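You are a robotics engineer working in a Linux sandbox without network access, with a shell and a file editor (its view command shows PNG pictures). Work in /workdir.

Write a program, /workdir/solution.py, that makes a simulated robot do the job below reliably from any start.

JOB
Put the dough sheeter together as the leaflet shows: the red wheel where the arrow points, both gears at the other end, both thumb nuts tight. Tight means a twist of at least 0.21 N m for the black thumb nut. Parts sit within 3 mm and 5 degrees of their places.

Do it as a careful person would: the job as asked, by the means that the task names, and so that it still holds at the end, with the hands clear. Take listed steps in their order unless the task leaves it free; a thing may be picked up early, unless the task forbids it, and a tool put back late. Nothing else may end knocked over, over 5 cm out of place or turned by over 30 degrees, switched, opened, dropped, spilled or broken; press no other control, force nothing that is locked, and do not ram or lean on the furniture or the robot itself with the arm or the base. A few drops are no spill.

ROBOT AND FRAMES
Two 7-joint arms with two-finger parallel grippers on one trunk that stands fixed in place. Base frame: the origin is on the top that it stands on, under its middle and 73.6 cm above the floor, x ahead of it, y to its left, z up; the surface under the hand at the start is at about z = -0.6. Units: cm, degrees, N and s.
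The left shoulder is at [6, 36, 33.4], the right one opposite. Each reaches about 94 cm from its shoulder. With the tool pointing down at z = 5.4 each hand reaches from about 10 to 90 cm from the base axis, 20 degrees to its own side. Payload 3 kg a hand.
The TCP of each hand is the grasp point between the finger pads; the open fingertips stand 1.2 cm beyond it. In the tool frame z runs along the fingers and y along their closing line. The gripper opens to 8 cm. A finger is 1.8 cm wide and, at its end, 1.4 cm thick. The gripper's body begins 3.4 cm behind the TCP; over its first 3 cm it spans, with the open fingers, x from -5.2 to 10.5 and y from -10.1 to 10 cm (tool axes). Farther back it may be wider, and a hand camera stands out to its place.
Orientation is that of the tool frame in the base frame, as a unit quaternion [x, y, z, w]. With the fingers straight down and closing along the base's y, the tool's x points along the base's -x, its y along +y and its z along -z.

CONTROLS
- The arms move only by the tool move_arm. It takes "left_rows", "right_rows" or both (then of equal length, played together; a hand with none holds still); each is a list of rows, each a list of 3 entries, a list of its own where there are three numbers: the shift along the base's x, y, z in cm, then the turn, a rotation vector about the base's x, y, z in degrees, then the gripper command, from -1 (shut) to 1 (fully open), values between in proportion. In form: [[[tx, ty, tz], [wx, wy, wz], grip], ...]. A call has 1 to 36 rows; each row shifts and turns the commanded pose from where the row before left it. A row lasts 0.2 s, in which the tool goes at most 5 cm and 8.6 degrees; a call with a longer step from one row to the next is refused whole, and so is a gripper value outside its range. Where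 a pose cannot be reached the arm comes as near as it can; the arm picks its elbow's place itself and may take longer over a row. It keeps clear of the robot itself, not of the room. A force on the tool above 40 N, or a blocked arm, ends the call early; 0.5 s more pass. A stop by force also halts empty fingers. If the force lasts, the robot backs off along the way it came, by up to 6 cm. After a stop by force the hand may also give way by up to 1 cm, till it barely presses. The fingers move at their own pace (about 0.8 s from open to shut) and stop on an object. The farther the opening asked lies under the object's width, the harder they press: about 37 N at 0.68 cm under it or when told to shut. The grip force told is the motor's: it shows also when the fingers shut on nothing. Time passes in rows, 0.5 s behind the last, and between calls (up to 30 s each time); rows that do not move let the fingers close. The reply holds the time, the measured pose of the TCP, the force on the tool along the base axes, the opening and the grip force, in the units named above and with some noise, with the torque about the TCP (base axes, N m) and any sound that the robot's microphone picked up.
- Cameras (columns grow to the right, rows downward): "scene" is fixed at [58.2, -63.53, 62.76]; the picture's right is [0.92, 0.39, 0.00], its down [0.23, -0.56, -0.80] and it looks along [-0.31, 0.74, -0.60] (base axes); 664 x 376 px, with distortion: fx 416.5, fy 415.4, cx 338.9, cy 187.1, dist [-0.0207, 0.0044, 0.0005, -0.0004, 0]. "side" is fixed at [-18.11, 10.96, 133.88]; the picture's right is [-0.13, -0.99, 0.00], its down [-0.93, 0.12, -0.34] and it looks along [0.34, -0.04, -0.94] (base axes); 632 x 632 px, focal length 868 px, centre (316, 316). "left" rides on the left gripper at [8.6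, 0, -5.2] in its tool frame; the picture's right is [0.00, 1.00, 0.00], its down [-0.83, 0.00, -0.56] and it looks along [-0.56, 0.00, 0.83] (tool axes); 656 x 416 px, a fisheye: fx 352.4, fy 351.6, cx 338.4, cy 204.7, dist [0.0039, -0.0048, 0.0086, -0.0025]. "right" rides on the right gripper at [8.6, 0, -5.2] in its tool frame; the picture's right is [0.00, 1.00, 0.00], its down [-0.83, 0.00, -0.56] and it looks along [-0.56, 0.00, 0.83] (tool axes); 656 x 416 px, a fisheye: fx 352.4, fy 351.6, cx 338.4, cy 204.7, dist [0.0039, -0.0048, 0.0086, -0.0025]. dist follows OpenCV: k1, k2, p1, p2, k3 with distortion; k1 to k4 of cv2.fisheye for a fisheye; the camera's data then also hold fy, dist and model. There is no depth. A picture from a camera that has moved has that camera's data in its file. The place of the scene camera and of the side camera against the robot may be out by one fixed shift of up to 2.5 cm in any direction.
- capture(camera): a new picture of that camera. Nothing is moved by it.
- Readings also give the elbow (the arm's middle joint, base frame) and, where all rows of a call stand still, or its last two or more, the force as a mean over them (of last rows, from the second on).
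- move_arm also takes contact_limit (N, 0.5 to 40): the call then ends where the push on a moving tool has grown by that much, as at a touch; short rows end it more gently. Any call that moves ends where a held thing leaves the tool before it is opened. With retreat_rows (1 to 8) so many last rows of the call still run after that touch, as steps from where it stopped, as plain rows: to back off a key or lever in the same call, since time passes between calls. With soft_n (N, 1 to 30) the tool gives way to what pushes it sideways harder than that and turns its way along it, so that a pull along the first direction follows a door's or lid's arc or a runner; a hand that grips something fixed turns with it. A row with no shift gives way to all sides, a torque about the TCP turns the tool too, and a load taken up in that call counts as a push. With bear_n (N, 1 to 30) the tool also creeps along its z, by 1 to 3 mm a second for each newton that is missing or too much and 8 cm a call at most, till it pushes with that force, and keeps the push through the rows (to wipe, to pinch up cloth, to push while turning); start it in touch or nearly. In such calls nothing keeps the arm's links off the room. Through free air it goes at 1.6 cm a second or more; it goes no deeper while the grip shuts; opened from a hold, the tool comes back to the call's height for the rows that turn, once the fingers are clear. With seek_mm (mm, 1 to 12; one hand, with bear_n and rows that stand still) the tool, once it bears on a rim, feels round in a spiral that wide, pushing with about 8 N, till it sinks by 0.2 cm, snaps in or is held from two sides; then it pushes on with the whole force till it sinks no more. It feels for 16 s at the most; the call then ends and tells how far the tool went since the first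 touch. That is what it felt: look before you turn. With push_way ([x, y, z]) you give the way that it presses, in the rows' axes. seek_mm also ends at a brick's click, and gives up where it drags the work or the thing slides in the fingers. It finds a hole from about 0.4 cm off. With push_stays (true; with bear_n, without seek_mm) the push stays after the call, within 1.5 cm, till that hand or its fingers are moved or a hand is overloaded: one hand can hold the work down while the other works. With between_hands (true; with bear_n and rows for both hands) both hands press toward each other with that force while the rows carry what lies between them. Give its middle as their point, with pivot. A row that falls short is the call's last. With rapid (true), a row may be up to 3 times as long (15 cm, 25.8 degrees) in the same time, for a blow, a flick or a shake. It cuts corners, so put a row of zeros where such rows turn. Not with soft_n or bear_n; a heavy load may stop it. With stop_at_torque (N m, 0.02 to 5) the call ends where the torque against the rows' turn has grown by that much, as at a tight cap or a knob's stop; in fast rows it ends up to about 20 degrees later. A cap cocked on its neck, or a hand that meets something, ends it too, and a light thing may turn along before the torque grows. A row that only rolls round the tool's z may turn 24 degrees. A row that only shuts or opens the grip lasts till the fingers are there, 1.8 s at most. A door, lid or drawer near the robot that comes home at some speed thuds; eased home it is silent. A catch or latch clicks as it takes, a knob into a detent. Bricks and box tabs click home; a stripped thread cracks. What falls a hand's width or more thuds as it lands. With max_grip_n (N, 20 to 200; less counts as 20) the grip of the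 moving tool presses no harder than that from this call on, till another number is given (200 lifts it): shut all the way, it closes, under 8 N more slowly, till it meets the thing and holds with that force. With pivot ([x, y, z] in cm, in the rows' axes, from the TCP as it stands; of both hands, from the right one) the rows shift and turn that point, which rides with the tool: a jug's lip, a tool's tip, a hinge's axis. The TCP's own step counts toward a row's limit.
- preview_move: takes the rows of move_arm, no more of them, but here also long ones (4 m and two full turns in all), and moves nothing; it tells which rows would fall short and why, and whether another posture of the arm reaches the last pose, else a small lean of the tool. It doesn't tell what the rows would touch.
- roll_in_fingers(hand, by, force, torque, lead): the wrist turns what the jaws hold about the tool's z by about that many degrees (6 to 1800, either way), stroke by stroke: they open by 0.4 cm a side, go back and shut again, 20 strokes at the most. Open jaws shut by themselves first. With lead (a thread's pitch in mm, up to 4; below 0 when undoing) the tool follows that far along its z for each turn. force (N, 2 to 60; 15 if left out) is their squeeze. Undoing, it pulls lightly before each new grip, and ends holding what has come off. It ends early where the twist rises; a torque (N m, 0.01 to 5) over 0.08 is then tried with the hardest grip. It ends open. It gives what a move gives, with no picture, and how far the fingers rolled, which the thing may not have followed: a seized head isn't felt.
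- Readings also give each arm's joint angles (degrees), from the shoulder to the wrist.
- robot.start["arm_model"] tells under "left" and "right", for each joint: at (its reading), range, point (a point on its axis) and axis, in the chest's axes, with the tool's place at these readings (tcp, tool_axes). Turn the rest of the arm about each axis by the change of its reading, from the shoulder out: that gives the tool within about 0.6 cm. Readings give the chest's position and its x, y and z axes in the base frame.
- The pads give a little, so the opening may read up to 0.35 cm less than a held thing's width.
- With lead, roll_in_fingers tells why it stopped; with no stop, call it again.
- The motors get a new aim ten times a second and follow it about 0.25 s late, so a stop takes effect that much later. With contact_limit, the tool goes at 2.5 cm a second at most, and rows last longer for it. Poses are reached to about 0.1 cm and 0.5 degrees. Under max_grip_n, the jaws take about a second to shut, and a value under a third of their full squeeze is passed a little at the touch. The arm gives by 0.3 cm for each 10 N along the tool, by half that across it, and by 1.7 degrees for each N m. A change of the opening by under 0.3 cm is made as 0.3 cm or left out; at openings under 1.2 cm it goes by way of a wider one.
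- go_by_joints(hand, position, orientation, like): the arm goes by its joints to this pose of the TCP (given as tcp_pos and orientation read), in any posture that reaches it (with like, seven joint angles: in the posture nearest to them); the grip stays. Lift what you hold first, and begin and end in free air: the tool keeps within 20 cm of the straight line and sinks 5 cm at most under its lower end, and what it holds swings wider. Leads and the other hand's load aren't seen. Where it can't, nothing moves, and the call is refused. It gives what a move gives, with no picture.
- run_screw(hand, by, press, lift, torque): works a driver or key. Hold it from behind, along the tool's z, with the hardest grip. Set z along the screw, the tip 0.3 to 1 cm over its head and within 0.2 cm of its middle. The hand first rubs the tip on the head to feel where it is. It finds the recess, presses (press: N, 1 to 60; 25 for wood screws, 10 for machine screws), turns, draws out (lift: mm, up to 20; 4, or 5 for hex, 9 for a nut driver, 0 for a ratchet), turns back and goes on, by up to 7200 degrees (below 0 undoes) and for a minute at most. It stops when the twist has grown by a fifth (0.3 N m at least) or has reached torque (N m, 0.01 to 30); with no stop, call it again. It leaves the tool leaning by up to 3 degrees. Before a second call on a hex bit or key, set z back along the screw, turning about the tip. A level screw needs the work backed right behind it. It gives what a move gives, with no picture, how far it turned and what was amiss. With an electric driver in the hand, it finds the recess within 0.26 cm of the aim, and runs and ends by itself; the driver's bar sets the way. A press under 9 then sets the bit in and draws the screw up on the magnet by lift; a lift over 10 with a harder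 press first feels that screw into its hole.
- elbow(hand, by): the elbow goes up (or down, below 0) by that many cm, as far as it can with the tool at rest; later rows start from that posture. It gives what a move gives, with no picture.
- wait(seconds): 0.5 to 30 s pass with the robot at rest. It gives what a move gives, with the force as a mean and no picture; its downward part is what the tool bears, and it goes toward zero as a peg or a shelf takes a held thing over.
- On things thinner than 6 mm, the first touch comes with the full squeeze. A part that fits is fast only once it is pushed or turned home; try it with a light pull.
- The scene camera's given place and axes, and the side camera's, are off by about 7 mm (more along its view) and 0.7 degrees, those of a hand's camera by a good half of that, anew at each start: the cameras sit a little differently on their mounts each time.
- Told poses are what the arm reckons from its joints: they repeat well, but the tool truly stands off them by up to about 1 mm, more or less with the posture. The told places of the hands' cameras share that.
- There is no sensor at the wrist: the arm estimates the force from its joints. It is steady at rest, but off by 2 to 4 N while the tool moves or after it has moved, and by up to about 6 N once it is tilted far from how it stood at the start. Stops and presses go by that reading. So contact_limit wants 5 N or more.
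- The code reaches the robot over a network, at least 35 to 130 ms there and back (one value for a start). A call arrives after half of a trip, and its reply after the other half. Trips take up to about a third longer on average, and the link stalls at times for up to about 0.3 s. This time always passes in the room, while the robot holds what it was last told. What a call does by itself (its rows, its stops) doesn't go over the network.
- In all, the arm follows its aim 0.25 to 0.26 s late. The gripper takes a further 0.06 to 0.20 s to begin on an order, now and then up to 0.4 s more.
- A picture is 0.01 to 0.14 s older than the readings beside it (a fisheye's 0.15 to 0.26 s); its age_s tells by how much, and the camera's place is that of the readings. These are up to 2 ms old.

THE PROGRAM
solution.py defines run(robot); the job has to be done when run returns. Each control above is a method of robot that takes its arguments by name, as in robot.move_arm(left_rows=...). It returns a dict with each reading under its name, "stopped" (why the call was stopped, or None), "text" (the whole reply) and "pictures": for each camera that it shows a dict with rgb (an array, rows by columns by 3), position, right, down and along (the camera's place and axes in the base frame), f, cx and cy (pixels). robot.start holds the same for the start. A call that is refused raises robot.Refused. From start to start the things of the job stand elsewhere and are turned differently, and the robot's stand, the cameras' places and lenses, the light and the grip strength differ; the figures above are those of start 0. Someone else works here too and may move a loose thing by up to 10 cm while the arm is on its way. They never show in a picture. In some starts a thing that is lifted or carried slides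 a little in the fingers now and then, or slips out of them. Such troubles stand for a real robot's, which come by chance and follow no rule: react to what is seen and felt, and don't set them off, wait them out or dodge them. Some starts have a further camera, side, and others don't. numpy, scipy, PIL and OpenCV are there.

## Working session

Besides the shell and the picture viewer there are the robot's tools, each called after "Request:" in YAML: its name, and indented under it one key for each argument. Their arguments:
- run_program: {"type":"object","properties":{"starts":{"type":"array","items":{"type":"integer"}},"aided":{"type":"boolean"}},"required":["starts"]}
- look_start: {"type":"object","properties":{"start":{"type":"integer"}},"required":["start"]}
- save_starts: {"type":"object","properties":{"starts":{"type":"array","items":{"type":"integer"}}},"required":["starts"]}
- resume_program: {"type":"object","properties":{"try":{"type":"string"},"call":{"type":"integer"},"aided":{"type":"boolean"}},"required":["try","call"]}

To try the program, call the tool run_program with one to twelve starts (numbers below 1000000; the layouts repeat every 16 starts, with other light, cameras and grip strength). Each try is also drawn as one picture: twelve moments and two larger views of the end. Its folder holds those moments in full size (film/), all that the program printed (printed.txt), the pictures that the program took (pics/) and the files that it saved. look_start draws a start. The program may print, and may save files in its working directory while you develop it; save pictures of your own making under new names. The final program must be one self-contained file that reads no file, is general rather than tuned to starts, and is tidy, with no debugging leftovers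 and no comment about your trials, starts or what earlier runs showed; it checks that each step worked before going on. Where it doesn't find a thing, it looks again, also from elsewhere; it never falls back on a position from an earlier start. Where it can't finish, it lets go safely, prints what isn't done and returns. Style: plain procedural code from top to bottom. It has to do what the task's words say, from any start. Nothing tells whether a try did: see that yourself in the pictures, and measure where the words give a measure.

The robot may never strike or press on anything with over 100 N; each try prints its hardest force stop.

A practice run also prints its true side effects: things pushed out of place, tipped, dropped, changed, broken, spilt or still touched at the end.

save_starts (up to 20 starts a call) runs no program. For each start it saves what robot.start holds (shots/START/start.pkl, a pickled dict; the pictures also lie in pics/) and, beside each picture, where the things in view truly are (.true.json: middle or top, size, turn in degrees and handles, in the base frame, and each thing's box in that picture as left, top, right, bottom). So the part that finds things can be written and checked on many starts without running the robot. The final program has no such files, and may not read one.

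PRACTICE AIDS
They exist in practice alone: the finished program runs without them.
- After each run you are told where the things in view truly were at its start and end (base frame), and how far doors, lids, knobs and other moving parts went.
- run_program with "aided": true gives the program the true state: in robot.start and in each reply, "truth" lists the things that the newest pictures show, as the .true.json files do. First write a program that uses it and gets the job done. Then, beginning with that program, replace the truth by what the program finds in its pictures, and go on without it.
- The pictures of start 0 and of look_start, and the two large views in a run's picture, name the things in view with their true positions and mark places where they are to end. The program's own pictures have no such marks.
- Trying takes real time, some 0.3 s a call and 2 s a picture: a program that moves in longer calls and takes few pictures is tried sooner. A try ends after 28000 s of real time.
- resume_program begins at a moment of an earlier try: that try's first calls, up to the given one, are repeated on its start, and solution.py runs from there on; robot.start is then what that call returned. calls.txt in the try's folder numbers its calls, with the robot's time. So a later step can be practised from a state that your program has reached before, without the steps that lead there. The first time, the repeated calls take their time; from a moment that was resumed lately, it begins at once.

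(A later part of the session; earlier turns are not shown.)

```bash
cd /workdir && cat src/i_grips.py
```

```text
# ---------------------------------------------------------------- planning grips

# The leaflet's steps: what is fitted, its name, and its place in the frame.
STEPS = ([('wheel roller', 'wheel roller', (0, 0, SLOT_FLOOR + 1.0))]
         + [('block', 'lower block', (a * UPRIGHT_X, 0, SLOT_FLOOR + 3.07)) for a in SIGNS]
         + [('plain roller', 'plain roller', (0, 0, SLOT_FLOOR + 5.14))]
         + [('block', 'upper block', (a * UPRIGHT_X, 0, SLOT_FLOOR + 7.21)) for a in SIGNS]
         + [('bridge', 'bridge', (0, 0, UPRIGHT_TOP))]
         + [('nut', 'thumb nut', (a * UPRIGHT_X, a * STUD_Y, UPRIGHT_TOP + BRIDGE_THICKNESS + 0.75)) for a in SIGNS]
         + [('plate', 'feed plate', (0, a * PIN_Y, PIN_POST_TOP)) for a in SIGNS])
HALF_TURNS = [np.eye(3), turn(Z, 180)]
ROLLS = [turn(X, roll) for roll in range(-45, 46, 15)]
SYMMETRIES = {'wheel roller': ROLLS, 'plain roller': ROLLS, 'bridge': HALF_TURNS, 'plate': HALF_TURNS,
              'block': HALF_TURNS + [turn(X, 180), turn(Y, 180)], 'nut': spun([np.eye(3)], range(0, 360, 20))}
# The faces that a part can be set down on, from the right one to the worst.
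FACES = {'block': [[np.eye(3), turn(X, 180)], [turn(axis, 90 * a) for axis in (X, Y) for a in SIGNS]],
         'nut': [[np.eye(3)], [turn(Y, 90 * a) for a in SIGNS], [turn(Y, 180)]],
         'plate': [[np.eye(3)], [turn(Y, 90 * a) for a in SIGNS], [turn(Y, 180)]]}
LEAST_GAP, STEEPEST = 0.2, 56


def grip_family(scale, width, closings, spots, offsets, pitches, exact=True):
    """Grips that put a spot of the part at an offset from the TCP; spots and offsets end with a cost."""
    return [{'tool': pose(np.multiply(spot[:3], scale), closing @ turn(Y, pitch)) @ pose((-aside, 0, -depth)),
             'width': width * scale, 'cost': spot[3] + cost, 'exact': exact}
            for closing in closings for spot in spots for aside, depth, cost in offsets for pitch in pitches]


def make_grips(job, kind):
    """The ways to hold a part. With an exact grip it can go to its place; the others only serve to lay it elsewhere."""
    scale = job['frame']['scale']
    across, along = [half @ DOWN for half in HALF_TURNS], [turn(Z, 90 * a) @ DOWN for a in SIGNS]
    middle, pitches, around = [(0, 0, 0, 0)], range(-40, 41, 10), range(-180, 180, 10)
    if 'roller' in kind:
        balance = 0.5 if kind == 'wheel roller' else -0.3
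        grips = grip_family(scale, 4.04, across, [(x, 0, 0, 1.5 * abs(x - balance)) for x in np.arange(-4.5, 4.6, 0.75)],
                            [(0, 0, 0)], range(-50, 51, 5))
        if kind == 'wheel roller':
            grips += grip_family(scale, 1.23, along, [(9.28, 0, 2.4, 25)], [(0, 0, 0)], pitches, False)
    elif kind == 'bridge':
        offsets = [(0, 0.55, 0), (0, 0.9, 1)]
        grips = grip_family(scale, 1.38, across[:1], [(x, 0, 1.75, 1.5 * abs(x)) for x in np.arange(-2.7, 2.8, 0.9)], offsets, pitches)
        grips += grip_family(scale, 6.72, along[:1], [(0, 0, 1.75, 5)], offsets, pitches, False)
        grips += grip_family(scale, 5.88, across[:1], [(x, 0, 0.4, 4 + abs(x)) for x in (-7, -5, 5, 7)], [(0, 1, 0)], pitches, False)
    elif kind == 'plate':
        grips = grip_family(scale, 0.49, along, [(5.405, y, 1.6, abs(y)) for y in (-1.8, -0.9, 0, 0.9, 1.8)],
                            [(0, 0.55, 0), (0, 0.9, 1.5)], pitches)
        grips += grip_family(scale, 5.66, across, [(0, 0, 0.3, 2), (5.3, 0, 1.2, 3)], [(0, 0.5, 0), (0, 1.1, 1)], around, False)
    elif kind == 'nut':
        grips = grip_family(scale, 2.86, across[:1], [(0, 0, 0.2, 0)], [(0, 0.65, 0), (0, 0.95, 2)], [0])
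        grips += grip_family(scale, 2.86, across[:1], [(0, 0, 0.1, 0)], [(0, 0.3, 0), (0, 0.65, 0.5), (0, 1, 2)], around, False)
    else:
        offsets = [(aside, depth, 3 * abs(aside) + cost) for aside in (-0.45, 0, 0.45)
                   for depth, cost in ((0.55, 0), (0.85, 0.3), (1.15, 1.5))]
        grips = grip_family(scale, 2.24, along[:1], middle, offsets, range(-90, 90, 10))
        offsets = [(0, depth, 2 * depth) for depth in (0.55, 1.0, 1.4)]
        grips += grip_family(scale, 2.78, across[:1], middle, offsets, range(-90, 90, 10), False)
        grips += grip_family(scale, 2.14, [turn(X, 90) @ DOWN], middle, offsets, range(-90, 90, 10), False)
    gaps = hand_room(job, model_points(MODELS[kind]) * scale, [grip['tool'] for grip in grips],
                     [grip['width'] + 0.5 for grip in grips])
    return [grip for grip, gap in zip(grips, gaps) if gap > 0.12]


def points_near(scene, place, radius=24):
    return scene['points'][scene['tree'].query_ball_point(place, radius)]


def tool_gaps(job, points, tools, openings):
    """The least gaps between the hand at these poses and the points, the table or the walls."""
    tools = np.asarray(tools)
    tips = np.array([(0.9 * a, b, 1.2) for a, b in CORNERS]) * np.ones((len(tools), 1, 1))
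    tips[..., 1] *= np.reshape(openings, (-1, 1)) / 2 + 1.42
    walls = [wall_room(job, corners @ tools[:, :3, :3].transpose(0, 2, 1) + tools[:, None, :3, 3]).min(1)
             for corners in (job['hand points'], tips)]
    return np.min([hand_room(job, points, tools, openings), walls[0] - 0.3, walls[1] + 0.1], 0)


def shaft_gaps(job, points, tools, openings, back=0.0, least=LEAST_GAP):
    """The same for the whole way in: straight down, and then by so much along the fingers."""
    tools, gaps = np.asarray(tools), np.ones(len(tools))
    openings = np.broadcast_to(openings, len(tools))
    for along, up in [(along, 0) for along in np.arange(0, back + 0.1, 0.8)] + [(back, up) for up in (1, 2, 3.5, 5.5, 8, 11)]:
        left = gaps >= least
        if left.any():
            moved = tools[left]
            moved[:, :3, 3] += up * Z - along * moved[:, :3, 2]
            gaps[left] = np.minimum(gaps[left], tool_gaps(job, points, moved, openings[left]))
    return gaps


def tilt_cost(tool):
    return (slant(-tool[:3, 2]) / 14) ** 2


def ways_in(job, scene, thing, goal, seats, width):
    """For each seat in the hand, the ways for a part to its place: cost, tool pose, and how far short the hand stops."""
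    points, ways = points_near(scene, goal[:3, 3]), [[] for _ in seats]
    trials = [(index, goal @ pose(axes=symmetry) @ inverse(seat))
              for index, seat in enumerate(seats) for symmetry in SYMMETRIES[thing['kind']]]
    trials = [(index, tool) for index, tool in trials
              if slant(-tool[:3, 2]) < 45 and not ('roller' in thing['kind'] and abs(tool[2, 1]) > 0.14)]
    slot = UPRIGHT_TOP * thing['scale'] + table_height(job) - goal[2, 3]
    for short in np.arange(0, slot - 0.7, 0.3) if thing['kind'] == 'block' else [0]:
        if trials:
            gaps = shaft_gaps(job, points, [shifted(tool, Z * short) for _, tool in trials], width + 0.7)
            for (index, tool), gap in zip(trials, gaps):
                if gap >= LEAST_GAP:
                    ways[index].append((tilt_cost(tool) + short + 1.2 / gap, tool, short))
            trials = [trial for trial, gap in zip(trials, gaps) if gap < (0.5 if short == 0 else LEAST_GAP)]
    return [sorted(found, key=lambda way: way[0]) for found in ways]


def grudge(job, tool):
    """What it costs to come back to a grip that has failed."""
    return 20 * sum(distance(tool, old) < 1.5 and angle_between(tool, old) < 25 for old in job['failed'])


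def ways_to_take(job, scene, thing, grips):
    """Grips for which the hand has room where the part lies, the best first."""
    points = np.concatenate([points_near(scene, thing['pose'][:3, 3]), thing_points(thing)])
    trials = [(grip, thing['pose'] @ pose(axes=symmetry) @ grip['tool'])
              for grip in grips for symmetry in SYMMETRIES[thing['kind']]]
    trials = sorted([(grip['cost'] + tilt_cost(tool) + grudge(job, tool), grip, tool)
                     for grip, tool in trials if slant(-tool[:3, 2]) < STEEPEST], key=lambda trial: trial[0])
    for first in range(0, len(trials), 100):
        costs, grips, tools = zip(*trials[first:first + 100])
        options = [(slack, back, np.minimum(8, [grip['width'] + slack for grip in grips]))
                   for slack in (0.7, 1.2, 2.0) for back in (0, 2.4)]
        gaps = np.array([shaft_gaps(job, points, tools, openings, back) for _, back, openings in options])
        extra = np.where(gaps >= LEAST_GAP, 1.2 / np.maximum(gaps, 0.1), np.inf) + [[1 / slack + back / 2] for slack, back, _ in options]
        for index in np.argsort(costs + extra.min(0))[:np.isfinite(extra.min(0)).sum()]:
            _, back, openings = options[extra[:, index].argmin()]
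            yield {'cost': costs[index] + extra[:, index].min(), 'grip': grips[index], 'tool': tools[index],
                   'opening': openings[index], 'back': back}


def pinches(thing, tools, openings):
    """How deep a small part lies between the pads at these poses, and how wide it is there."""
    x, y, z = (tools[:, :3, :3].transpose(0, 2, 1) @ (thinned(thing_points(thing), 0.25).T - tools[:, :3, 3:])).transpose(1, 0, 2)
    depth = np.minimum(1.2 - z, 1.2 - np.abs(x)) * (np.abs(y) < openings[:, None] / 2)
    bite = np.zeros(len(tools))
    for level in np.arange(0.1, 1.01, 0.1):
        inside = depth > level
        width = np.where(inside, y, -9).max(1) - np.where(inside, y, 9).min(1)
        bite += 0.1 * ramp(width / np.ptp(model_points(thing['model']), axis=0)[:2].max() / thing['scale'], 0.45, 0.62)
    return bite


def cramped_ways(job, scene, thing):
    """Searches all leanings of the hand for some pinch of a small part where no regular grip has room."""
    middle, chance = thing['pose'][:3, 3], job['chance']
    points = np.concatenate([thinned(points_near(scene, middle, 20), 0.3), thinned(thing_points(thing), 0.2)])

    def judge(values):
        tools = np.tile(np.eye(4), (len(values), 1, 1))
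        tools[:, :3, :3] = Rotation.from_euler('ZYX', values[:, :3], degrees=True).as_matrix() @ DOWN
        tools[:, :3, 3] = middle - (tools[:, :3, :3] @ values[:, 3:6, None])[..., 0]
        bite, gaps = pinches(thing, tools, values[:, 6]), shaft_gaps(job, points, tools, values[:, 6], least=0.1)
        worth = (np.minimum(gaps, 0.3) + 0.3 * np.minimum(gaps, 0.6) + np.minimum(bite, 0.45) + 0.3 * bite - 0.04 * np.abs(values[:, 4])
                 - (values[:, 1] / 140) ** 2 - (values[:, 2] / 60) ** 2 - [grudge(job, tool) / 40 for tool in tools])
        return worth, tools, bite, gaps

    low, high = np.array([-720, -50, -25, -0.8, -2.5, 0.3, 3]), np.array([720, 50, 25, 0.8, 2.5, 2.2, 8])
    values = chance.uniform(low, high, (2400, 7))
    values[:, 4] *= (values[:, 6] - 3) / 5
    sector = (values[:, 0] % 360 // 15).astype(int)
    worth = judge(values)[0]
    values = np.array([values[sector == index][rank] for index in range(24) for rank in np.argsort(-worth[sector == index])[:2]])
    for reach in np.geomspace(1, 0.1, 22):
        trials = np.clip(values[:, None] + chance.normal(0, reach, (len(values), 10, 7)) * (8, 8, 5, 0.3, 0.5, 0.25, 0.6), low, high)
        trials[:, 0] = values
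        worth = judge(trials.reshape(-1, 7))[0].reshape(len(values), -1)
        values = trials[np.arange(len(values)), worth.argmax(1)]
    worth, tools, bite, gaps = judge(values)
    debug('cramped', [(round(worth[i], 2), round(bite[i], 2), round(gaps[i], 2), values[i].round(1)) for i in np.argsort(-worth)[:2]])
    for index in np.argsort(-worth):
        if bite[index] > 0.25 and gaps[index] > 0.12:
            tool = tools[index] @ pose((0, values[index, 4], 0))
            yield {'cost': -worth[index], 'tool': tools[index], 'opening': values[index, 6], 'back': 0,
                   'grip': {'tool': inverse(thing['pose']) @ tool, 'width': 2.6 * thing['scale'], 'exact': False}}


def free_height(job, scene, tool, cover, least):
    """How far over a pose the hand, with what it holds, is in free air."""
    for height in np.arange(least, 24, 1.5):
        if scene['tree'].query(apply(shifted(tool, Z * height), cover), distance_upper_bound=3)[0].min() > 2.2:
            break
    return height


def posture_over(job, hand, scene, tool, height, back=0.0):
    """A posture over a tool pose from which the arm can go straight down to it, or None."""
    above = shifted(tool, Z * height - back * tool[:3, 2])
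    for joints, _ in clear_postures(job, hand, [above], scene, 1.0, with_hand=False):
        way = follow(job['arms'][hand], joints, between(above, shifted(tool, -Z * 0.3)))
        if way is not None and arm_room(job, hand, way, scene, with_hand=False).min() > 0.6:
            return joints
    return None


def stretch(job, hand, places):
    """How far places are from an arm's handiest distance."""
    return np.abs(np.linalg.norm(places[..., :2] - job['arms'][hand]['point'][0, :2], axis=-1) - 48)


def hands_for(job, place):
    return sorted(HANDS, key=lambda hand: stretch(job, hand, place) - 4 * (hand == job['busy']))


def planning_scene(job, hand, without):
    """The surroundings as they will be once the other arm has made way."""
    other, arm = OTHER[hand], job['arms'][OTHER[hand]]
    at = tool_at(arm, PARKED)
    parked = {other + '_joint angles': PARKED, other + '_tcp_pos': at[:3, 3],
              other + '_orientation': Rotation.from_matrix(at[:3, :3]).as_quat()}
    return surroundings({**job, 'reply': {**job['reply'], **parked}}, hand, without)


def plan_take(job, hand, scene, thing, ways, can_finish):
    """The first of the ways to take a part that the arm reaches and can go on from."""
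    tried = []
    for way in ways:
        if any(angle_between(way['tool'], old) < 13 and distance(way['tool'], old) < 2 for old in tried):
            continue
        cover = np.concatenate([scene['cover'], thinned(thing_points(thing, inverse(way['grip']['tool'])), 1)])
        height = free_height(job, scene, way['tool'], cover, 6)
        joints = posture_over(job, hand, scene, way['tool'], height, way['back'])
        if joints is None:
            tried.append(way['tool'])
        elif can_finish(way['grip']):
            return {**way, 'hand': hand, 'joints': joints, 'height': height}
    return None


def plan_fitting(job, thing, goal, without=()):
    """A way to take a part so that it can go straight to its place, or None."""
    grips = [grip for grip in job['grips'][thing['kind']] if grip['exact']]
    plans = []
    for hand in hands_for(job, thing['pose'][:3, 3]):
        scene = planning_scene(job, hand, [thing, *without])
        ways = ways_in(job, scene, thing, goal, [inverse(grip['tool']) for grip in grips], grips[0]['width'])
        usable = [{**grip, 'cost': grip['cost'] + found[0][0], 'ways': found} for grip, found in zip(grips, ways) if found]
        plan = plan_take(job, hand, scene, thing, ways_to_take(job, scene, thing, usable), lambda grip: any(
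            posture_over(job, hand, scene, tool, 11) is not None for _, tool, _ in grip['ways'][:4]))
        if plan:
            plans.append(plan)
            if tilt_cost(plan['tool']) < 2:
                break
    return min(plans, key=lambda plan: plan['cost'], default=None)


def lying_rank(thing):
    """How many quarter turns a part is from lying on its right face."""
    levels = FACES.get(thing['kind'], [[np.eye(3)]])
    return int(np.argmax([max(face[2] @ thing['pose'][2, :3] for face in faces) for faces in levels]))


def ways_to_rest(job, thing, seat, width):
    """How a part that sits so in the hand can be laid on the open table: cost, rank of the face, and the part's pose."""
    faces = [[turn(Y, -5) @ roll for roll in ROLLS]] if thing['kind'] == 'wheel roller' else [ROLLS]
    ways = []
    for rank, level in enumerate(FACES.get(thing['kind'], faces if 'roller' in thing['kind'] else [[np.eye(3)]])):
        for face in level:
            for ease in (0, -7, 7, -14, 14) if thing['kind'] in ('block', 'nut') else (0,):
                at = pose(axes=face @ turn(seat[1, :3], ease))
                at[:3, 3] = 35, 0, table_height(job) - thing_points(thing, at)[:, 2].min()
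                tool = at @ inverse(seat)
                if slant(-tool[:3, 2]) < STEEPEST and tool_gaps(job, np.zeros((0, 3)), [tool], width + 1)[0] > 0.1:
                    ways.append((40 * rank + abs(ease) + tilt_cost(tool) / 2, rank, at))
                    break
    return sorted(ways, key=lambda way: way[0])


def plan_laying_down(job, hand, scene, thing, seat, width):
    """A free spot to lay a part on: the part's pose, the tool's, and the posture over it; or None."""
    heights = scene['points'][:, 2] - table_height(job)
    low, tall = (cKDTree(scene['points'][(heights > least) & (heights < 22), :2], balanced_tree=False) for least in (-1, 3.5))
    spots = GRID[::8, ::8][(on_table(job, 8) & (GRID[..., 0] > 10))[::8, ::8]]
    room = low.query(spots)[0]
    cost = (np.maximum(0, 13 - tall.query(spots)[0]) + np.maximum(0, 6 - room) + 0.04 * np.linalg.norm(spots - thing['pose'][:2, 3], axis=1)
            + 0.4 * np.maximum(0, stretch(job, hand, spots) - 11) + 100 * (room < 3))
    tried = 0
    for _, _, lying in ways_to_rest(job, thing, seat, width)[:2]:
        for spot in spots[np.argsort(cost)[:150]]:
            points = points_near(scene, (*spot, 0), 32)
            for yaw in range(0, 360, 30):
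                at = pose((*spot, lying[2, 3]), turn(Z, yaw) @ lying[:3, :3])
                tool = at @ inverse(seat)
                if low.query(thinned(thing_points(thing, at), 1)[:, :2])[0].min() > 1.5 and shaft_gaps(job, points, [tool], width + 1, least=0.1)[0] > 0.1:
                    joints, tried = posture_over(job, hand, scene, tool, 8), tried + 1
                    if joints is not None:
                        return {'at': at, 'tool': tool, 'joints': joints, 'height': 8}
                    if tried > 80:
                        return None
    return None


def plan_shifting(job, thing, without=()):
    """A way to take a part so that it can be laid down elsewhere, on a better face if need be; or None."""
    grips = []
    for grip in job['grips'][thing['kind']]:
        ways = ways_to_rest(job, thing, inverse(grip['tool']), grip['width'])
        if ways and ways[0][1] <= lying_rank(thing):
            grips.append({**grip, 'cost': grip['cost'] + ways[0][0]})
    for cramped in (False, True)[:2 if thing['kind'] in ('block', 'nut') else 1]:
        found = None
        for hand in hands_for(job, thing['pose'][:3, 3]):
            scene = planning_scene(job, hand, [thing, *without])
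            found = (found or list(cramped_ways(job, scene, thing))) if cramped else None
            plan = plan_take(job, hand, scene, thing, found if cramped else ways_to_take(job, scene, thing, grips),
                             lambda grip: plan_laying_down(job, hand, scene, thing, inverse(grip['tool']), grip['width']))
            if plan:
                return plan
    return None
```

```bash
cd /workdir && cat t_survey.py dbg.py build.sh off.py t17.py t12.py t16.py t9.py
```

```text
SURVEY = [((42, 14, 42), (30, 6, 0)), ((24, 12, 42), (36, 2, 0)), ((22, 22, 42), (13, 16, 0)),
          ((28, 38, 42), (26, 46, 0)), ((44, 38, 42), (48, 46, 0)), ((44, 22, 42), (56, 24, 0))]


def begin(robot):
    job = {'robot': robot, 'reply': robot.start, 'things': [], 'held': None, 'chance': np.random.default_rng(0),
           'arms': {hand: make_arm(robot.start, hand) for hand in HANDS}, 'grip': dict.fromkeys(HANDS, 1.0),
           'hand points': group_points(HAND_BODY, 2.2), 'robot points': group_points(ROBOT_FIXED, 1.0),
           'bounds': np.array([[0, 0, -1, -28], [1, 0, 0, 66], [0, 1, 0, 52], [0, -1, 0, 52.0]])}
    job['body gauge'] = make_gauge(HAND_BODY, (-6.3, 0, -20.1), (12.1, 11.6, -2.2))
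    job['finger gauge'] = make_gauge([(pose(), finger_solids(0)[3:])], (-2.2, -1.2, -4.5), (2.3, 3.8, 2.4))
    job['aim'] = {hand: tool_now(job, hand) for hand in HANDS}
    job['told mounts'] = {}
    for hand in HANDS:
        told = make_view(robot.start['pictures'][hand], hand, pose(), 8)['tool']
        job['told mounts'][hand] = inverse(tool_now(job, hand)) @ told
    job['mounts'] = dict(job['told mounts'])
    return job


def run(robot):
    job = begin(robot)
    debug(job['told mounts'], len(job['hand points']), len(job['robot points']))
    for hand, side in (('right', -1), ('left', 1)):
        take_turn(job, hand)
        scene = surroundings(job, hand)
        for eye, target in SURVEY:
            view = look_from(job, hand, np.multiply(eye, (1, side, 1)), np.multiply(target, (1, side, 1)), scene)
            debug(hand, eye, view and view['name'], joints_now(job, hand))


import pickle as _pickle, time as _time
np.set_printoptions(precision=2, suppress=True, linewidth=200)
_T0 = _time.time()


def debug(*words):
    with open('log.txt', 'a') as out:
        print('[%5.0f %5.0f]' % (_time.time() - _T0, _time.process_time()), *words, file=out)


def keep_view(job, view, picture):
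    job['count'] = job.get('count', 0) + 1
    view['name'] = 'v%03d' % job['count']
    small = dict(picture)
    small['rgb'] = cv2.imencode('.png', picture['rgb'])[1]
    _pickle.dump((small, view['hand'], job['told mounts'][view['hand']], view['opening'], job['reply']['clock'],
                  {h: joints_now(job, h) for h in HANDS}), open(view['name'] + '.pkl', 'wb'))
#!/bin/bash
# build.sh [extra files]: src/*.py + dbg.py + extras -> solution.py
cd /workdir; cat src/*.py dbg.py "$@" > solution.py; python3 -m py_compile solution.py && echo built $(wc -l < solution.py)
"""Offline helpers: exec all of src, load saved views."""
import glob,os,sys,time,pickle
exec(''.join(open(f).read() for f in sorted(glob.glob('/workdir/src/*.py'))))
np.set_printoptions(precision=2,suppress=True,linewidth=200)
from tr import truth
def debug(*w): print(*w)
def keep_view(job,view,p): view['name']='x'
def load_view(f):
    small,hand,mount,opening,clock,joints=pickle.load(open(f,'rb')); p=dict(small); p['rgb']=cv2.imdecode(p['rgb'],1)
    v=make_view(p,hand,mount,opening); v['name']=os.path.basename(f)[:-4]; v['told']=mount; v['joints']=joints; v['clock']=clock; return v
def load_run(d): return [load_view(f) for f in sorted(glob.glob(d+'/v*.pkl'))]
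def survey(s): return load_run('/workdir/runs/%03d_start%d'%(7 if s<12 else 8,s))
def offjob(views):
    m={v['hand']:v['told'] for v in views}
    return {'views':views,'mounts':dict(m),'told mounts':m,'things':[],'held':None}
def bgr(rgb,gamma=0.8): return (255*(np.clip(rgb[:,:,::-1],0,255)/255.)**gamma).astype(np.uint8)
def grid(ims,cols,out,scale=1):
    ims=[i if i.ndim==3 else cv2.cvtColor(i,cv2.COLOR_GRAY2BGR) for i in ims]
    while len(ims)%cols: ims.append(ims[0]*0)
    M=np.vstack([np.hstack(ims[k:k+cols]) for k in range(0,len(ims),cols)])
    if scale!=1: M=cv2.resize(M,None,fx=scale,fy=scale,interpolation=cv2.INTER_AREA if scale<1 else cv2.INTER_CUBIC)
    cv2.imwrite(out,M)
def label(im,t):
    im=np.ascontiguousarray(im); cv2.putText(im,str(t),(3,14),0,0.5,(0,255,255),1); return im
def overlay(job,view,things,sc=1,crop=None,colour=(255,0,255),focus=0):
    im=cv2.resize(bgr(view['rgb'],0.7),None,fx=sc,fy=sc,interpolation=cv2.INTER_CUBIC); back=inverse(camera_of(job,view))
    for t in things:
        e=visible_edges(view,t['model'],back@t['pose'],t['scale'],[])
        for p in e['pixels']: cv2.circle(im,tuple(np.round((p+0.5)*sc-0.5).astype(int)),1 if sc>1.5 else 0,colour,-1)
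    if crop:
        c=project(view['lens'],apply(back,things[focus]['pose'][:3,3]))*sc
        im=cv2.getRectSubPix(im,crop,tuple(map(float,np.round(np.clip(c,-500,4000)))))
    return label(im,view.get('name',''))
def roomjob(s):
    V=survey(s); job=offjob(V); job.update(pickle.load(open('/workdir/rooms.pkl','rb'))[s]); return job
def mosaic(job,V,h,things,cell=0.125,box=(0,70,-55,65)):
    G=np.stack(np.meshgrid(np.arange(box[0],box[1],cell),np.arange(box[2],box[3],cell),indexing='ij'),-1)
    cells=np.dstack([G,np.full(G.shape[:2],h)]); tot=0; W=1e-9
    for v in V:
        p=apply(inverse(camera_of(job,v)),cells); span=np.linalg.norm(p,axis=-1); px=project(v['lens'],p)
        w=sample(clear_pixels(job,v,things),px)*((camera_of(job,v)[2,3]-h)/span)**12*(40/span)**2
        im=sample(v['rgb'],px).astype(np.float32); tot=tot+im*w[...,None]; W=W+w
    return (tot/W[...,None])[::-1,::-1]
NAMES={'wheel roller':'wheel roller','plain roller':'plain roller','bridge':'green bridge','plate':'white feed plate','block':'brass block','nut':'black thumb nut'}
def centre_of(t):
    p=model_points(t['model']); c=(p.min(0)+p.max(0))/2
    if t['kind']=='wheel roller': c[0]=(12.3-9.55)/2
    return apply(t['pose'],c*t['scale'])
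def versus(t,T):
    c=centre_of(t); m=min([x for x in T if x['name']==NAMES[t['kind']]],key=lambda x:np.linalg.norm(c-x['centre']))
    per={'wheel roller':360,'plain roller':360}.get(t['kind'],180)
    dy=(heading(t['pose'][:3,0])-m['yaw']+per/2)%per-per/2
    tilt=np.degrees(np.arccos(np.clip(t['pose'][2,2],-1,1))) if 'roller' not in t['kind'] else np.degrees(np.arcsin(t['pose'][2,0]))
    return c-m['centre'],(0 if t['kind']=='nut' else dy),tilt,m['tilt']
exec(open('/workdir/off.py').read())
exec(open('/workdir/t_survey.py').read())
class R: pass
def planjob(s):
    r=R(); r.start=pickle.load(open('/workdir/shots/%d/start.pkl'%s,'rb')); job=begin(r)
    job.update(pickle.load(open('/workdir/rooms.pkl','rb'))[s]); job['things']=pickle.load(open('v/all%d.pkl'%s,'rb')); job['frame']=job['things'][0]
    for t in job['things']:
        if t['kind'] in MODELS: t['model']=MODELS[t['kind']]
        if 'roller' in t['kind']:
            x=t['pose'][:3,0]; y=unit(np.cross(Z,x)); t['pose'][:3,:3]=np.c_[x,y,np.cross(x,y)]
        elif t['kind'] in KINDS and truth(s) and versus(t,truth(s))[3]==0: 
            up=1 if t['pose'][2,2]>0 else -1
            t['pose'][:3,:3]=turn(Z,heading(t['pose'][:3,0]))
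    job['things']=[t for t in job['things'] if t['kind'] not in KINDS or np.linalg.norm(versus(t,truth(s))[0])<2]
    T=truth(s); z0=[t for t in T if 'leaflet' in t['name']][0]['foot_top_z'][0]
    for t in job['things']:
        if t['kind'] in KINDS: t['pose'][2,3]+=-versus(t,T)[0][2]+table_height(job)-z0
    job['failed']=[]; job['busy']='left'; job['grips']={k:make_grips(job,k) for k in KINDS}
    return job
if __name__=='__main__':
  for s in map(int,sys.argv[1:]):
    t0=time.time(); job=planjob(s); fr=job['frame']; print('==',s,round(time.time()-t0,1),{k:len(v) for k,v in job['grips'].items()} if s==0 else '')
    def shift(t):
        t0=time.time(); p=plan_shifting(job,t)
        if not p: print('   shift',t['kind'],t['pose'][:3,3].round(1),'NONE','%.1fs'%(time.time()-t0)); return False
        d=plan_laying_down(job,p['hand'],planning_scene(job,p['hand'],[t]),t,inverse(p['grip']['tool']),p['grip']['width'])
        print('   shift',t['kind'],t['pose'][:2,3].round(0),p['hand'][0],'c%.1f'%p['cost'],'tilt %.0f/%.0f'%(slant(-p['tool'][:3,2]),slant(-d['tool'][:3,2])),'w%.1f'%p['grip']['width'],'tcp',p['grip']['tool'][:3,3].round(1),'op+%.1f'%(p['opening']-p['grip']['width']),'to',d['at'][:2,3],'%.1fs'%(time.time()-t0))
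        t['pose']=d['at']; return True
    for t in job['things']:
        if t['kind'] in ('block','nut') and (np.abs(apply(inverse(fr['pose']),t['pose'][:3,3])[:2])<np.array([10,8.5])*fr['scale']).all(): shift(t)
    for kind,name,place in STEPS:
        goal=fr['pose']@pose(np.array(place)*fr['scale'])
        ts=[t for t in job['things'] if t['kind']==kind and not t['placed']]
        if not ts: continue
        t=ts[0]
        for k in range(3):
            t0=time.time(); p=plan_fitting(job,t,goal)
            if p:
                w=p['grip']['ways'][0]; job['busy']=p['hand']
                if p['cost']>9 or k: print(name[:9].ljust(9),t['pose'][:2,3].round(0),p['hand'][0],'c%.1f'%p['cost'],'tilt %.0f/%.0f'%(slant(-p['tool'][:3,2]),slant(-w[1][:3,2])),'tcp',p['grip']['tool'][:3,3].round(1),'op+%.1f'%(p['opening']-p['grip']['width']),'h',p['height'],'short %.1f'%w[2],'%.1fs'%(time.time()-t0))
                break
            print(name[:9].ljust(9),t['pose'][:3,3].round(1),'NONE','%.1fs'%(time.time()-t0))
            if not shift(t): break
        t['pose']=goal; t['placed']=True
exec(open('/workdir/off.py').read())
out={}
for s in map(int,sys.argv[1:]):
    job=roomjob(s); T=truth(s)
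    for kind,f in KINDS.items():
        t0=time.time()
        c=candidates(job,job['views'],kind,on_table(job,1),f['count'])
        job['things']+=c[:f['count']]
        def show(t):
            d,dy,ti,tt=versus(t,T); return '[s%.2f w%.2f d%.1f y%.0f t%.0f/%d]'%(t['strength'],t['worth'],np.linalg.norm(d),dy,ti,tt)+(str(t['pose'][:3,3]) if np.linalg.norm(d)>2 else '')
        print(s,kind[:5],*map(show,c),'%.1fs'%(time.time()-t0))
    pickle.dump(job['things'],open('v/things%d.pkl'%s,'wb'))
exec(open('/workdir/off.py').read())
ims=[];im2=[]
for s in map(int,sys.argv[1:]):
    job=roomjob(s); job['things']=pickle.load(open('v/things%d.pkl'%s,'rb')); job['frame']=job['things'][0]
    t0=time.time(); find_stands(job); r,b=job['things'][-2:]
    pr=[t for t in job['things'] if t['kind']=='plain roller'][0]
    tb=[t for t in truth(s) if 'board' in t['name']]
    print(s,apply(inverse(r['pose']),pr['pose'][:3,3]),'board',b['pose'][:2,3],b['model']['solids'][0,4:6]*2,round(heading(b['pose'][:3,0])),[(t['centre'][:2],t['size'][:2],t['yaw']) for t in tb],round(time.time()-t0))
    pickle.dump(job['things'],open('v/all%d.pkl'%s,'wb'))
exec(open('/workdir/off.py').read())
ims=[];res={}
def sharp(job,V,h):
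    cells=np.dstack([GRID,np.full(GRID.shape[:2],h)]); tot=0;W=0.02
    for v in V:
        p=apply(inverse(camera_of(job,v)),cells); span=np.linalg.norm(p,axis=-1); px=project(v['lens'],p)
        w=sample(clear_pixels(job,v,job['things']),px)*(span<62)
        im=sample(cv2.GaussianBlur(v['image'],(0,0),0.7),px); hp=np.clip(im-cv2.GaussianBlur(im,(0,0),2.0),-.04,.04)
        tot=tot+hp*w[...,None]; W=W+w
    return tot/W[...,None]
for s in range(16):
    t0=time.time()
    V=survey(s); job=offjob(V); job['white']={}; job['wood']={}
    for h in HANDS: set_white(job,h)
    ok=find_frame(job); t1=time.time(); fr=job['frame']
    wood=from_above(job,V,['wood'],table_height(job),job['things'])['wood']
    find_walls(job,wood); sh=find_leaflet(job,wood); t2=time.time(); 
    lf=[t for t in truth(s) if 'leaflet' in t['name']][0]; L=job['things'][1]
    print(s,ok,'leaf',round(sh,2),L['pose'][:3,3]-lf['centre'],round(heading(L['pose'][:3,0])-lf['yaw'],1),round(np.degrees(np.arccos(L['pose'][2,2])),1),L['scale'],round(lf['size'][0]/40.9,2),'t',round(t1-t0,1),round(t2-t1,1))
    res[s]={k:job[k] for k in ('mounts','things','frame','white','wood','bounds')}
    if s in (0,):
        z=lf['foot_top_z'][0]
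        a,b=sharp(job,V,z),sharp(job,V,z+1.0)
        ea,eb=(cv2.GaussianBlur((x**2).sum(-1),(0,0),3)+1e-5 for x in (a,b))
        for im in (128+b*4000,128+90*np.log(eb/ea)): ims.append(label(np.clip(im,0,255).astype(np.uint8)[::-1,::-1][60:340,60:560],s))
pickle.dump(res,open('rooms.pkl','wb'))
```

View /workdir/start0/pics/000_scene.png

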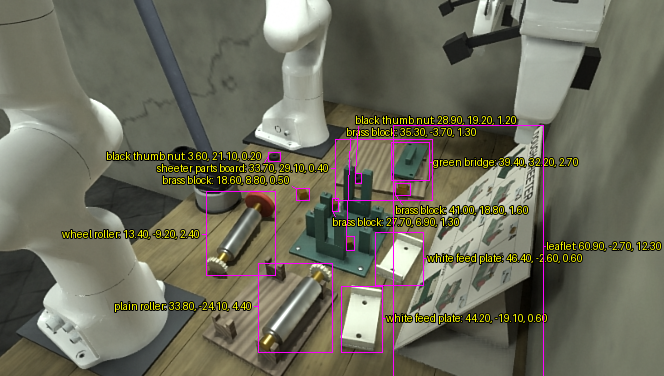

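```bash
cd /workdir && export OMP_NUM_THREADS=1 && (python3 t17.py 1 3 5 6 7 8 > v/p1.txt 2>&1 &) ; (python3 t17.py 9 10 11 12 13 14 > v/p2.txt 2>&1 &) ; sleep 200; cut -c1-200 v/p1.txt v/p2.txt; cat tr.py; cat fake.py | head -60; ls runs
```

```text
== 1 3.4 
wheel rol [ 28.3 -20.8   2.4] NONE 1.4s
   shift wheel roller [ 28. -21.] l c7.1 tilt 5/5 w3.8 tcp [2.8 0.  0. ] op+2.0 to [ 16. -17.] 1.0s
wheel rol [ 16. -17.] l c5.2 tilt 5/0 tcp [0.7 0.  0. ] op+2.0 h 6.0 short 0.0 0.8s
== 3 3.0 
lower blo [29. 48.] l c19.2 tilt 30/30 tcp [ 0.  -0.6  1. ] op+2.0 h 6.0 short 2.4 2.7s
lower blo [16. 26.] r c9.6 tilt 10/10 tcp [-0.   0.1  0.8] op+2.0 h 9.0 short 2.4 1.0s
== 5 3.0 
lower blo [33. 22.] l c12.1 tilt 15/20 tcp [-0.   0.4  1.1] op+2.0 h 9.0 short 1.8 1.2s
upper blo [19. 10.] r c17.0 tilt 20/20 tcp [ 0.  -0.8  0.9] op+2.0 h 6.0 short 0.3 0.5s
thumb nut [19.9 36.3  1.3] NONE 0.4s
   shift nut [20. 36.] r c6.2 tilt 10/10 w2.7 tcp [-0.2  0.   1.1] op+2.0 to [18. 17.] 0.8s
thumb nut [18. 17.] r c6.1 tilt 0/0 tcp [0.  0.  1.1] op+2.0 h 6.0 short 0.0 0.5s
== 6 3.0 
wheel rol [ 11. -14.] l c9.2 tilt 6/0 tcp [1.6 0.  0. ] op+2.0 h 12.0 short 0.0 0.2s
upper blo [26. 50.] l c19.7 tilt 30/30 tcp [ 0.  -0.2  1.2] op+2.0 h 6.0 short 0.6 1.0s
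upper blo [23. 39.] r c11.2 tilt 10/10 tcp [ 0.  -0.1  0.8] op+2.0 h 12.0 short 0.6 1.1s
feed plat [67.2 35.3 -1. ] NONE 1.7s
   shift plate [67. 35.] l c3.5 tilt 0/0 w0.5 tcp [5.7 0.  2.2] op+2.0 to [64. 41.] 0.4s
feed plat [64. 41.] l c8.0 tilt 10/10 tcp [ 5.7 -2.   2.6] op+2.0 h 6.0 short 0.0 0.7s
== 7 2.8 
lower blo [43.  9.] l c17.6 tilt 20/20 tcp [-0.   0.2  0.7] op+0.7 h 6.0 short 2.4 1.7s
upper blo [36. 34.] l c9.9 tilt 10/10 tcp [-0.   0.2  1.1] op+1.2 h 6.0 short 0.6 0.6s
thumb nut [28.4 41.2  1.3] NONE 1.1s
   shift nut [28. 41.] l c8.6 tilt 20/20 w2.8 tcp [0.3 0.  1. ] op+2.0 to [42. 47.] 1.5s
thumb nut [42. 47.] l c5.8 tilt 0/0 tcp [0.  0.  1.1] op+2.0 h 6.0 short 0.0 0.2s
== 8 2.8 
wheel rol [ 10. -14.] l c10.8 tilt 18/5 tcp [-0.8  0.   0. ] op+2.0 h 12.0 short 0.0 0.4s
lower blo [ 26.  -10.7   0.2] NONE 2.2s
cramped [(np.float64(1.23), np.float64(1.0), np.float64(0.73), array([-92.6,   5.8,   1.7,   0.5,   0. ,   1. ,   4.8])), (np.float64(1.23), np.float64(1.0), np.float64(0.6), array([626. ,   7. ,   1.
   shift block [ 26. -11.] l c-1.2 tilt 6/6 w2.7 tcp [-0.6 -0.1  1. ] op+2.1 to [56. 41.] 15.2s
lower blo [56. 41.] l c9.1 tilt 0/0 tcp [0.  0.  0.8] op+2.0 h 6.0 short 3.9 1.3s
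lower blo [21. -1.] l c20.3 tilt 20/20 tcp [ 0.  -0.8  0.9] op+2.0 h 7.5 short 2.1 1.8s
upper blo [47. 41.] l c10.7 tilt 19/10 tcp [ 0.  -0.2  1.1] op+2.0 h 6.0 short 0.3 0.6s
thumb nut [17.  29.9 -0.2] NONE 0.3s
   shift nut [17. 30.] r c21.1 tilt 40/40 w2.9 tcp [0.6 0.  0.9] op+1.2 to [14. 15.] 0.8s
thumb nut [14. 15.] r c5.7 tilt 0/0 tcp [0.  0.  1.2] op+2.0 h 6.0 short 0.0 0.4s
thumb nut [31.4 21.4  0.4] NONE 0.4s
   shift nut [31. 21.] r c14.0 tilt 8/33 w2.9 tcp [-0.6  0.   0.9] op+2.0 to [14. 15.] 1.1s
thumb nut [14. 15.] r c5.9 tilt 7/0 tcp [0.  0.  1.2] op+2.0 h 6.0 short 0.0 0.4s
== 9 3.5 
lower blo [56.6 40.4  0.5] NONE 1.8s
cramped [(np.float64(1.23), np.float64(1.0), np.float64(0.86), array([-406.8,   -4. ,   -0.1,   -0.2,   -0. ,    1. ,    5.3])), (np.float64(1.23), np.float64(1.0), np.float64(0.7), array([317.2,  -2.
   shift block [57. 40.] l c-1.2 tilt 4/4 w2.6 tcp [-0.2  0.2  1. ] op+2.7 to [56. 47.] 6.7s
lower blo [56. 47.] l c13.4 tilt 10/10 tcp [-0.   0.6  0.8] op+2.0 h 12.0 short 2.4 0.9s
bridge    [32. 44.] l c9.7 tilt 20/20 tcp [0.3 0.  2.6] op+2.0 h 6.0 short 0.0 2.3s
== 10 2.9 
cramped [(np.float64(1.17), np.float64(1.0), np.float64(0.61), array([-244.3,  -30. ,   -7. ,   -0.8,   -0. ,    1.1,    5.5])), (np.float64(1.17), np.float64(1.0), np.float64(0.58), array([489.3, -20
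   shift block [34.  5.] r c-1.2 tilt 31/24 w2.8 tcp [-1.2  0.3  0.6] op+2.7 to [ 56. -21.] 8.5s
lower blo [46.4 50.7  0.3] NONE 1.5s
   shift block [46. 51.] l c47.7 tilt 4/0 w2.9 tcp [-1.4  0.   0. ] op+1.2 to [52. 55.] 0.7s
lower blo [52.  55.   0.3] NONE 1.5s
   shift block [52. 55.] l c23.3 tilt 30/53 w2.9 tcp [1.2 0.  0.7] op+2.0 to [52. 55.] 1.1s
lower blo [52. 55.] l c10.0 tilt 12/10 tcp [ 0.  -0.2  1.1] op+2.0 h 6.0 short 2.1 1.3s
lower blo [ 56. -21.] r c9.8 tilt 11/10 tcp [ 0.  -0.2  1.1] op+2.0 h 6.0 short 2.1 1.1s
upper blo [15. 22.] r c15.3 tilt 20/20 tcp [-0.   0.4  1.1] op+2.0 h 6.0 short 0.3 1.1s
bridge    [44. 22.] l c13.0 tilt 15/10 tcp [2.1 0.  2.7] op+2.0 h 13.5 short 0.0 0.6s
thumb nut [36.1 41.8  1. ] NONE 1.2s
   shift nut [36. 42.] l c8.4 tilt 20/20 w3.0 tcp [0.3 0.  1. ] op+2.0 to [42. 61.] 3.0s
thumb nut [42. 61.] l c5.1 tilt 0/0 tcp [0.  0.  0.9] op+2.0 h 6.0 short 0.0 0.4s
thumb nut [36. 55.] l c10.3 tilt 27/0 tcp [0.  0.  1.2] op+2.0 h 6.0 short 0.0 0.4s
== 11 2.9 
wheel rol [  6. -19.] l c15.5 tilt 17/5 tcp [2.2 0.  0. ] op+2.0 h 6.0 short 0.0 0.3s
lower blo [20.  9.] r c22.9 tilt 30/30 tcp [ 0.  -1.   0.8] op+2.0 h 9.0 short 2.1 2.0s
upper blo [20.6 30.   0.6] NONE 0.7s
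   shift block [21. 30.] r c3.7 tilt 0/0 w2.7 tcp [0. 0. 1.] op+2.0 to [18. 19.] 0.7s
upper blo [18. 19.] r c6.9 tilt 0/0 tcp [0.  0.  0.8] op+2.0 h 6.0 short 0.6 0.8s
bridge    [44.7 12.3  0.4] NONE 1.5s
   shift bridge [45. 12.] l c8.7 tilt 6/0 w6.6 tcp [0.  0.  2.6] op+1.4 to [58. 39.] 0.6s
bridge    [58. 39.] l c4.7 tilt 0/0 tcp [-0.   0.   2.6] op+2.0 h 6.0 short 0.0 0.8s
== 12 2.8 
lower blo [28. 41.] l c18.0 tilt 30/30 tcp [ 0.  -0.6  1. ] op+2.0 h 6.0 short 2.1 2.9s
upper blo [16.  1.] r c12.1 tilt 20/20 tcp [-0.   0.4  1.1] op+2.0 h 9.0 short 0.6 0.8s
upper blo [22. 29.] r c19.4 tilt 30/30 tcp [ 0.  -0.6  1. ] op+2.0 h 13.5 short 0.6 0.8s
thumb nut [36.7  8.6  0.5] NONE 0.5s
cramped [(np.float64(1.12), np.float64(0.79), np.float64(0.55), array([632.5, -26. ,  -0.2,  -0.5,   0. ,   1.5,   6.2])), (np.float64(1.11), np.float64(1.0), np.float64(0.33), array([-85.5, -25.1,  -
   shift nut [37.  9.] r c-1.1 tilt 26/26 w2.5 tcp [0.  1.1 1.1] op+3.7 to [12. 15.] 16.7s
thumb nut [12. 15.] r c5.8 tilt 0/0 tcp [0.  0.  1.1] op+2.0 h 6.0 short 0.0 0.3s
== 13 2.9 
wheel rol [ 48. -10.] r c9.6 tilt 16/0 tcp [-0.7  0.   0. ] op+2.0 h 12.0 short 0.0 0.5s
lower blo [19.  2.] r c11.1 tilt 10/10 tcp [-0.   0.6  0.8] op+1.2 h 6.0 short 1.8 1.0s
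upper blo [48.  5.] l c10.3 tilt 0/0 tcp [0.  0.  1.2] op+2.0 h 6.0 short 0.3 0.2s
feed plat [17.1 45.3 -0.6] NONE 1.2s
   shift plate [17. 45.] r c18.6 tilt 30/30 w5.3 tcp [ 5.5 -0.   2.1] op+2.0 to [18. 19.] 1.8s
feed plat [18. 19.] r c7.5 tilt 0/0 tcp [5.  0.8 2.4] op+2.0 h 6.0 short 0.0 1.2s
== 14 2.8 
wheel rol [18. -5.] l c17.9 tilt 5/0 tcp [-2.9  0.   0. ] op+2.0 h 9.0 short 0.0 0.3s
lower blo [22. 26.] r c9.2 tilt 10/10 tcp [-0.   0.1  0.8] op+2.0 h 6.0 short 2.1 1.3s
upper blo [19. 20.] r c16.6 tilt 20/20 tcp [ 0.  -0.8  0.9] op+2.0 h 6.0 short 0.3 1.0s
thumb nut [33.1 56.6  0.4] NONE 0.3s
   shift nut [33. 57.] l c7.3 tilt 12/20 w2.8 tcp [0.3 0.  1. ] op+2.0 to [34. 63.] 0.4s
thumb nut [34. 63.] l c5.8 tilt 0/0 tcp [0.  0.  1.1] op+2.0 h 6.0 short 0.0 0.2s
import json,glob,pickle
def truth(s):
    best={}
    allt=[]
    for f in glob.glob(f'shots/{s}/pics/*.true.json'):
        for t in json.load(open(f))['things']:
            k=(t['name'],tuple(t['centre']))
            best[k]=t
    return [best[k] for k in sorted(best)]
if __name__=='__main__':
  for s in range(16):
    st=pickle.load(open(f'shots/{s}/start.pkl','rb'))
    print('==',s,st['left_tcp_pos'],st['right_tcp_pos'],list(st['pictures']))
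    for t in truth(s):
        print('  ',t['name'][:12].ljust(12),*t['centre'],'|',*t['size'],'|',t['yaw'],t['tilt'],'|',*t['foot_top_z'])
"""Kinematic stand-in for the robot, to test planning offline."""
import pickle,sys,numpy as np,time
from scipy.spatial.transform import Rotation
class Fake:
    class Refused(Exception): pass
    def __init__(s,S,start):
        s.S=S; s.start=pickle.load(open(f'/workdir/shots/{start}/start.pkl','rb')); s.arms={h:S.make_arm(s.start,h) for h in S.HANDS}
        s.q={h:np.array(s.start[h+'_joint angles'],float) for h in S.HANDS}; s.w={h:8. for h in S.HANDS}; s.calls=0
    def reply(s):
        r={'stopped':None,'clock':0,'text':''}; s.calls+=1
        for h in s.q:
            T=s.S.tool_at(s.arms[h],s.q[h]); r[h+'_tcp_pos']=T[:3,3]; r[h+'_orientation']=Rotation.from_matrix(T[:3,:3]).as_quat(); r[h+'_joint angles']=s.q[h].copy(); r[h+'_gripper_width']=s.w[h]
        return r
    def go_by_joints(s,hand,position,orientation,like): s.q[hand]=np.array(like); return s.reply()
    def capture(s,camera): return {'pictures':{camera:s.start['pictures'][camera]}}
002_start0
003_start0
004_start0
006_start0
007_start0
007_start1
007_start10
007_start11
007_start2
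007_start3
007_start4
007_start5
007_start6
007_start7
007_start8
007_start9
008_start12
008_start13
008_start14
008_start15
```

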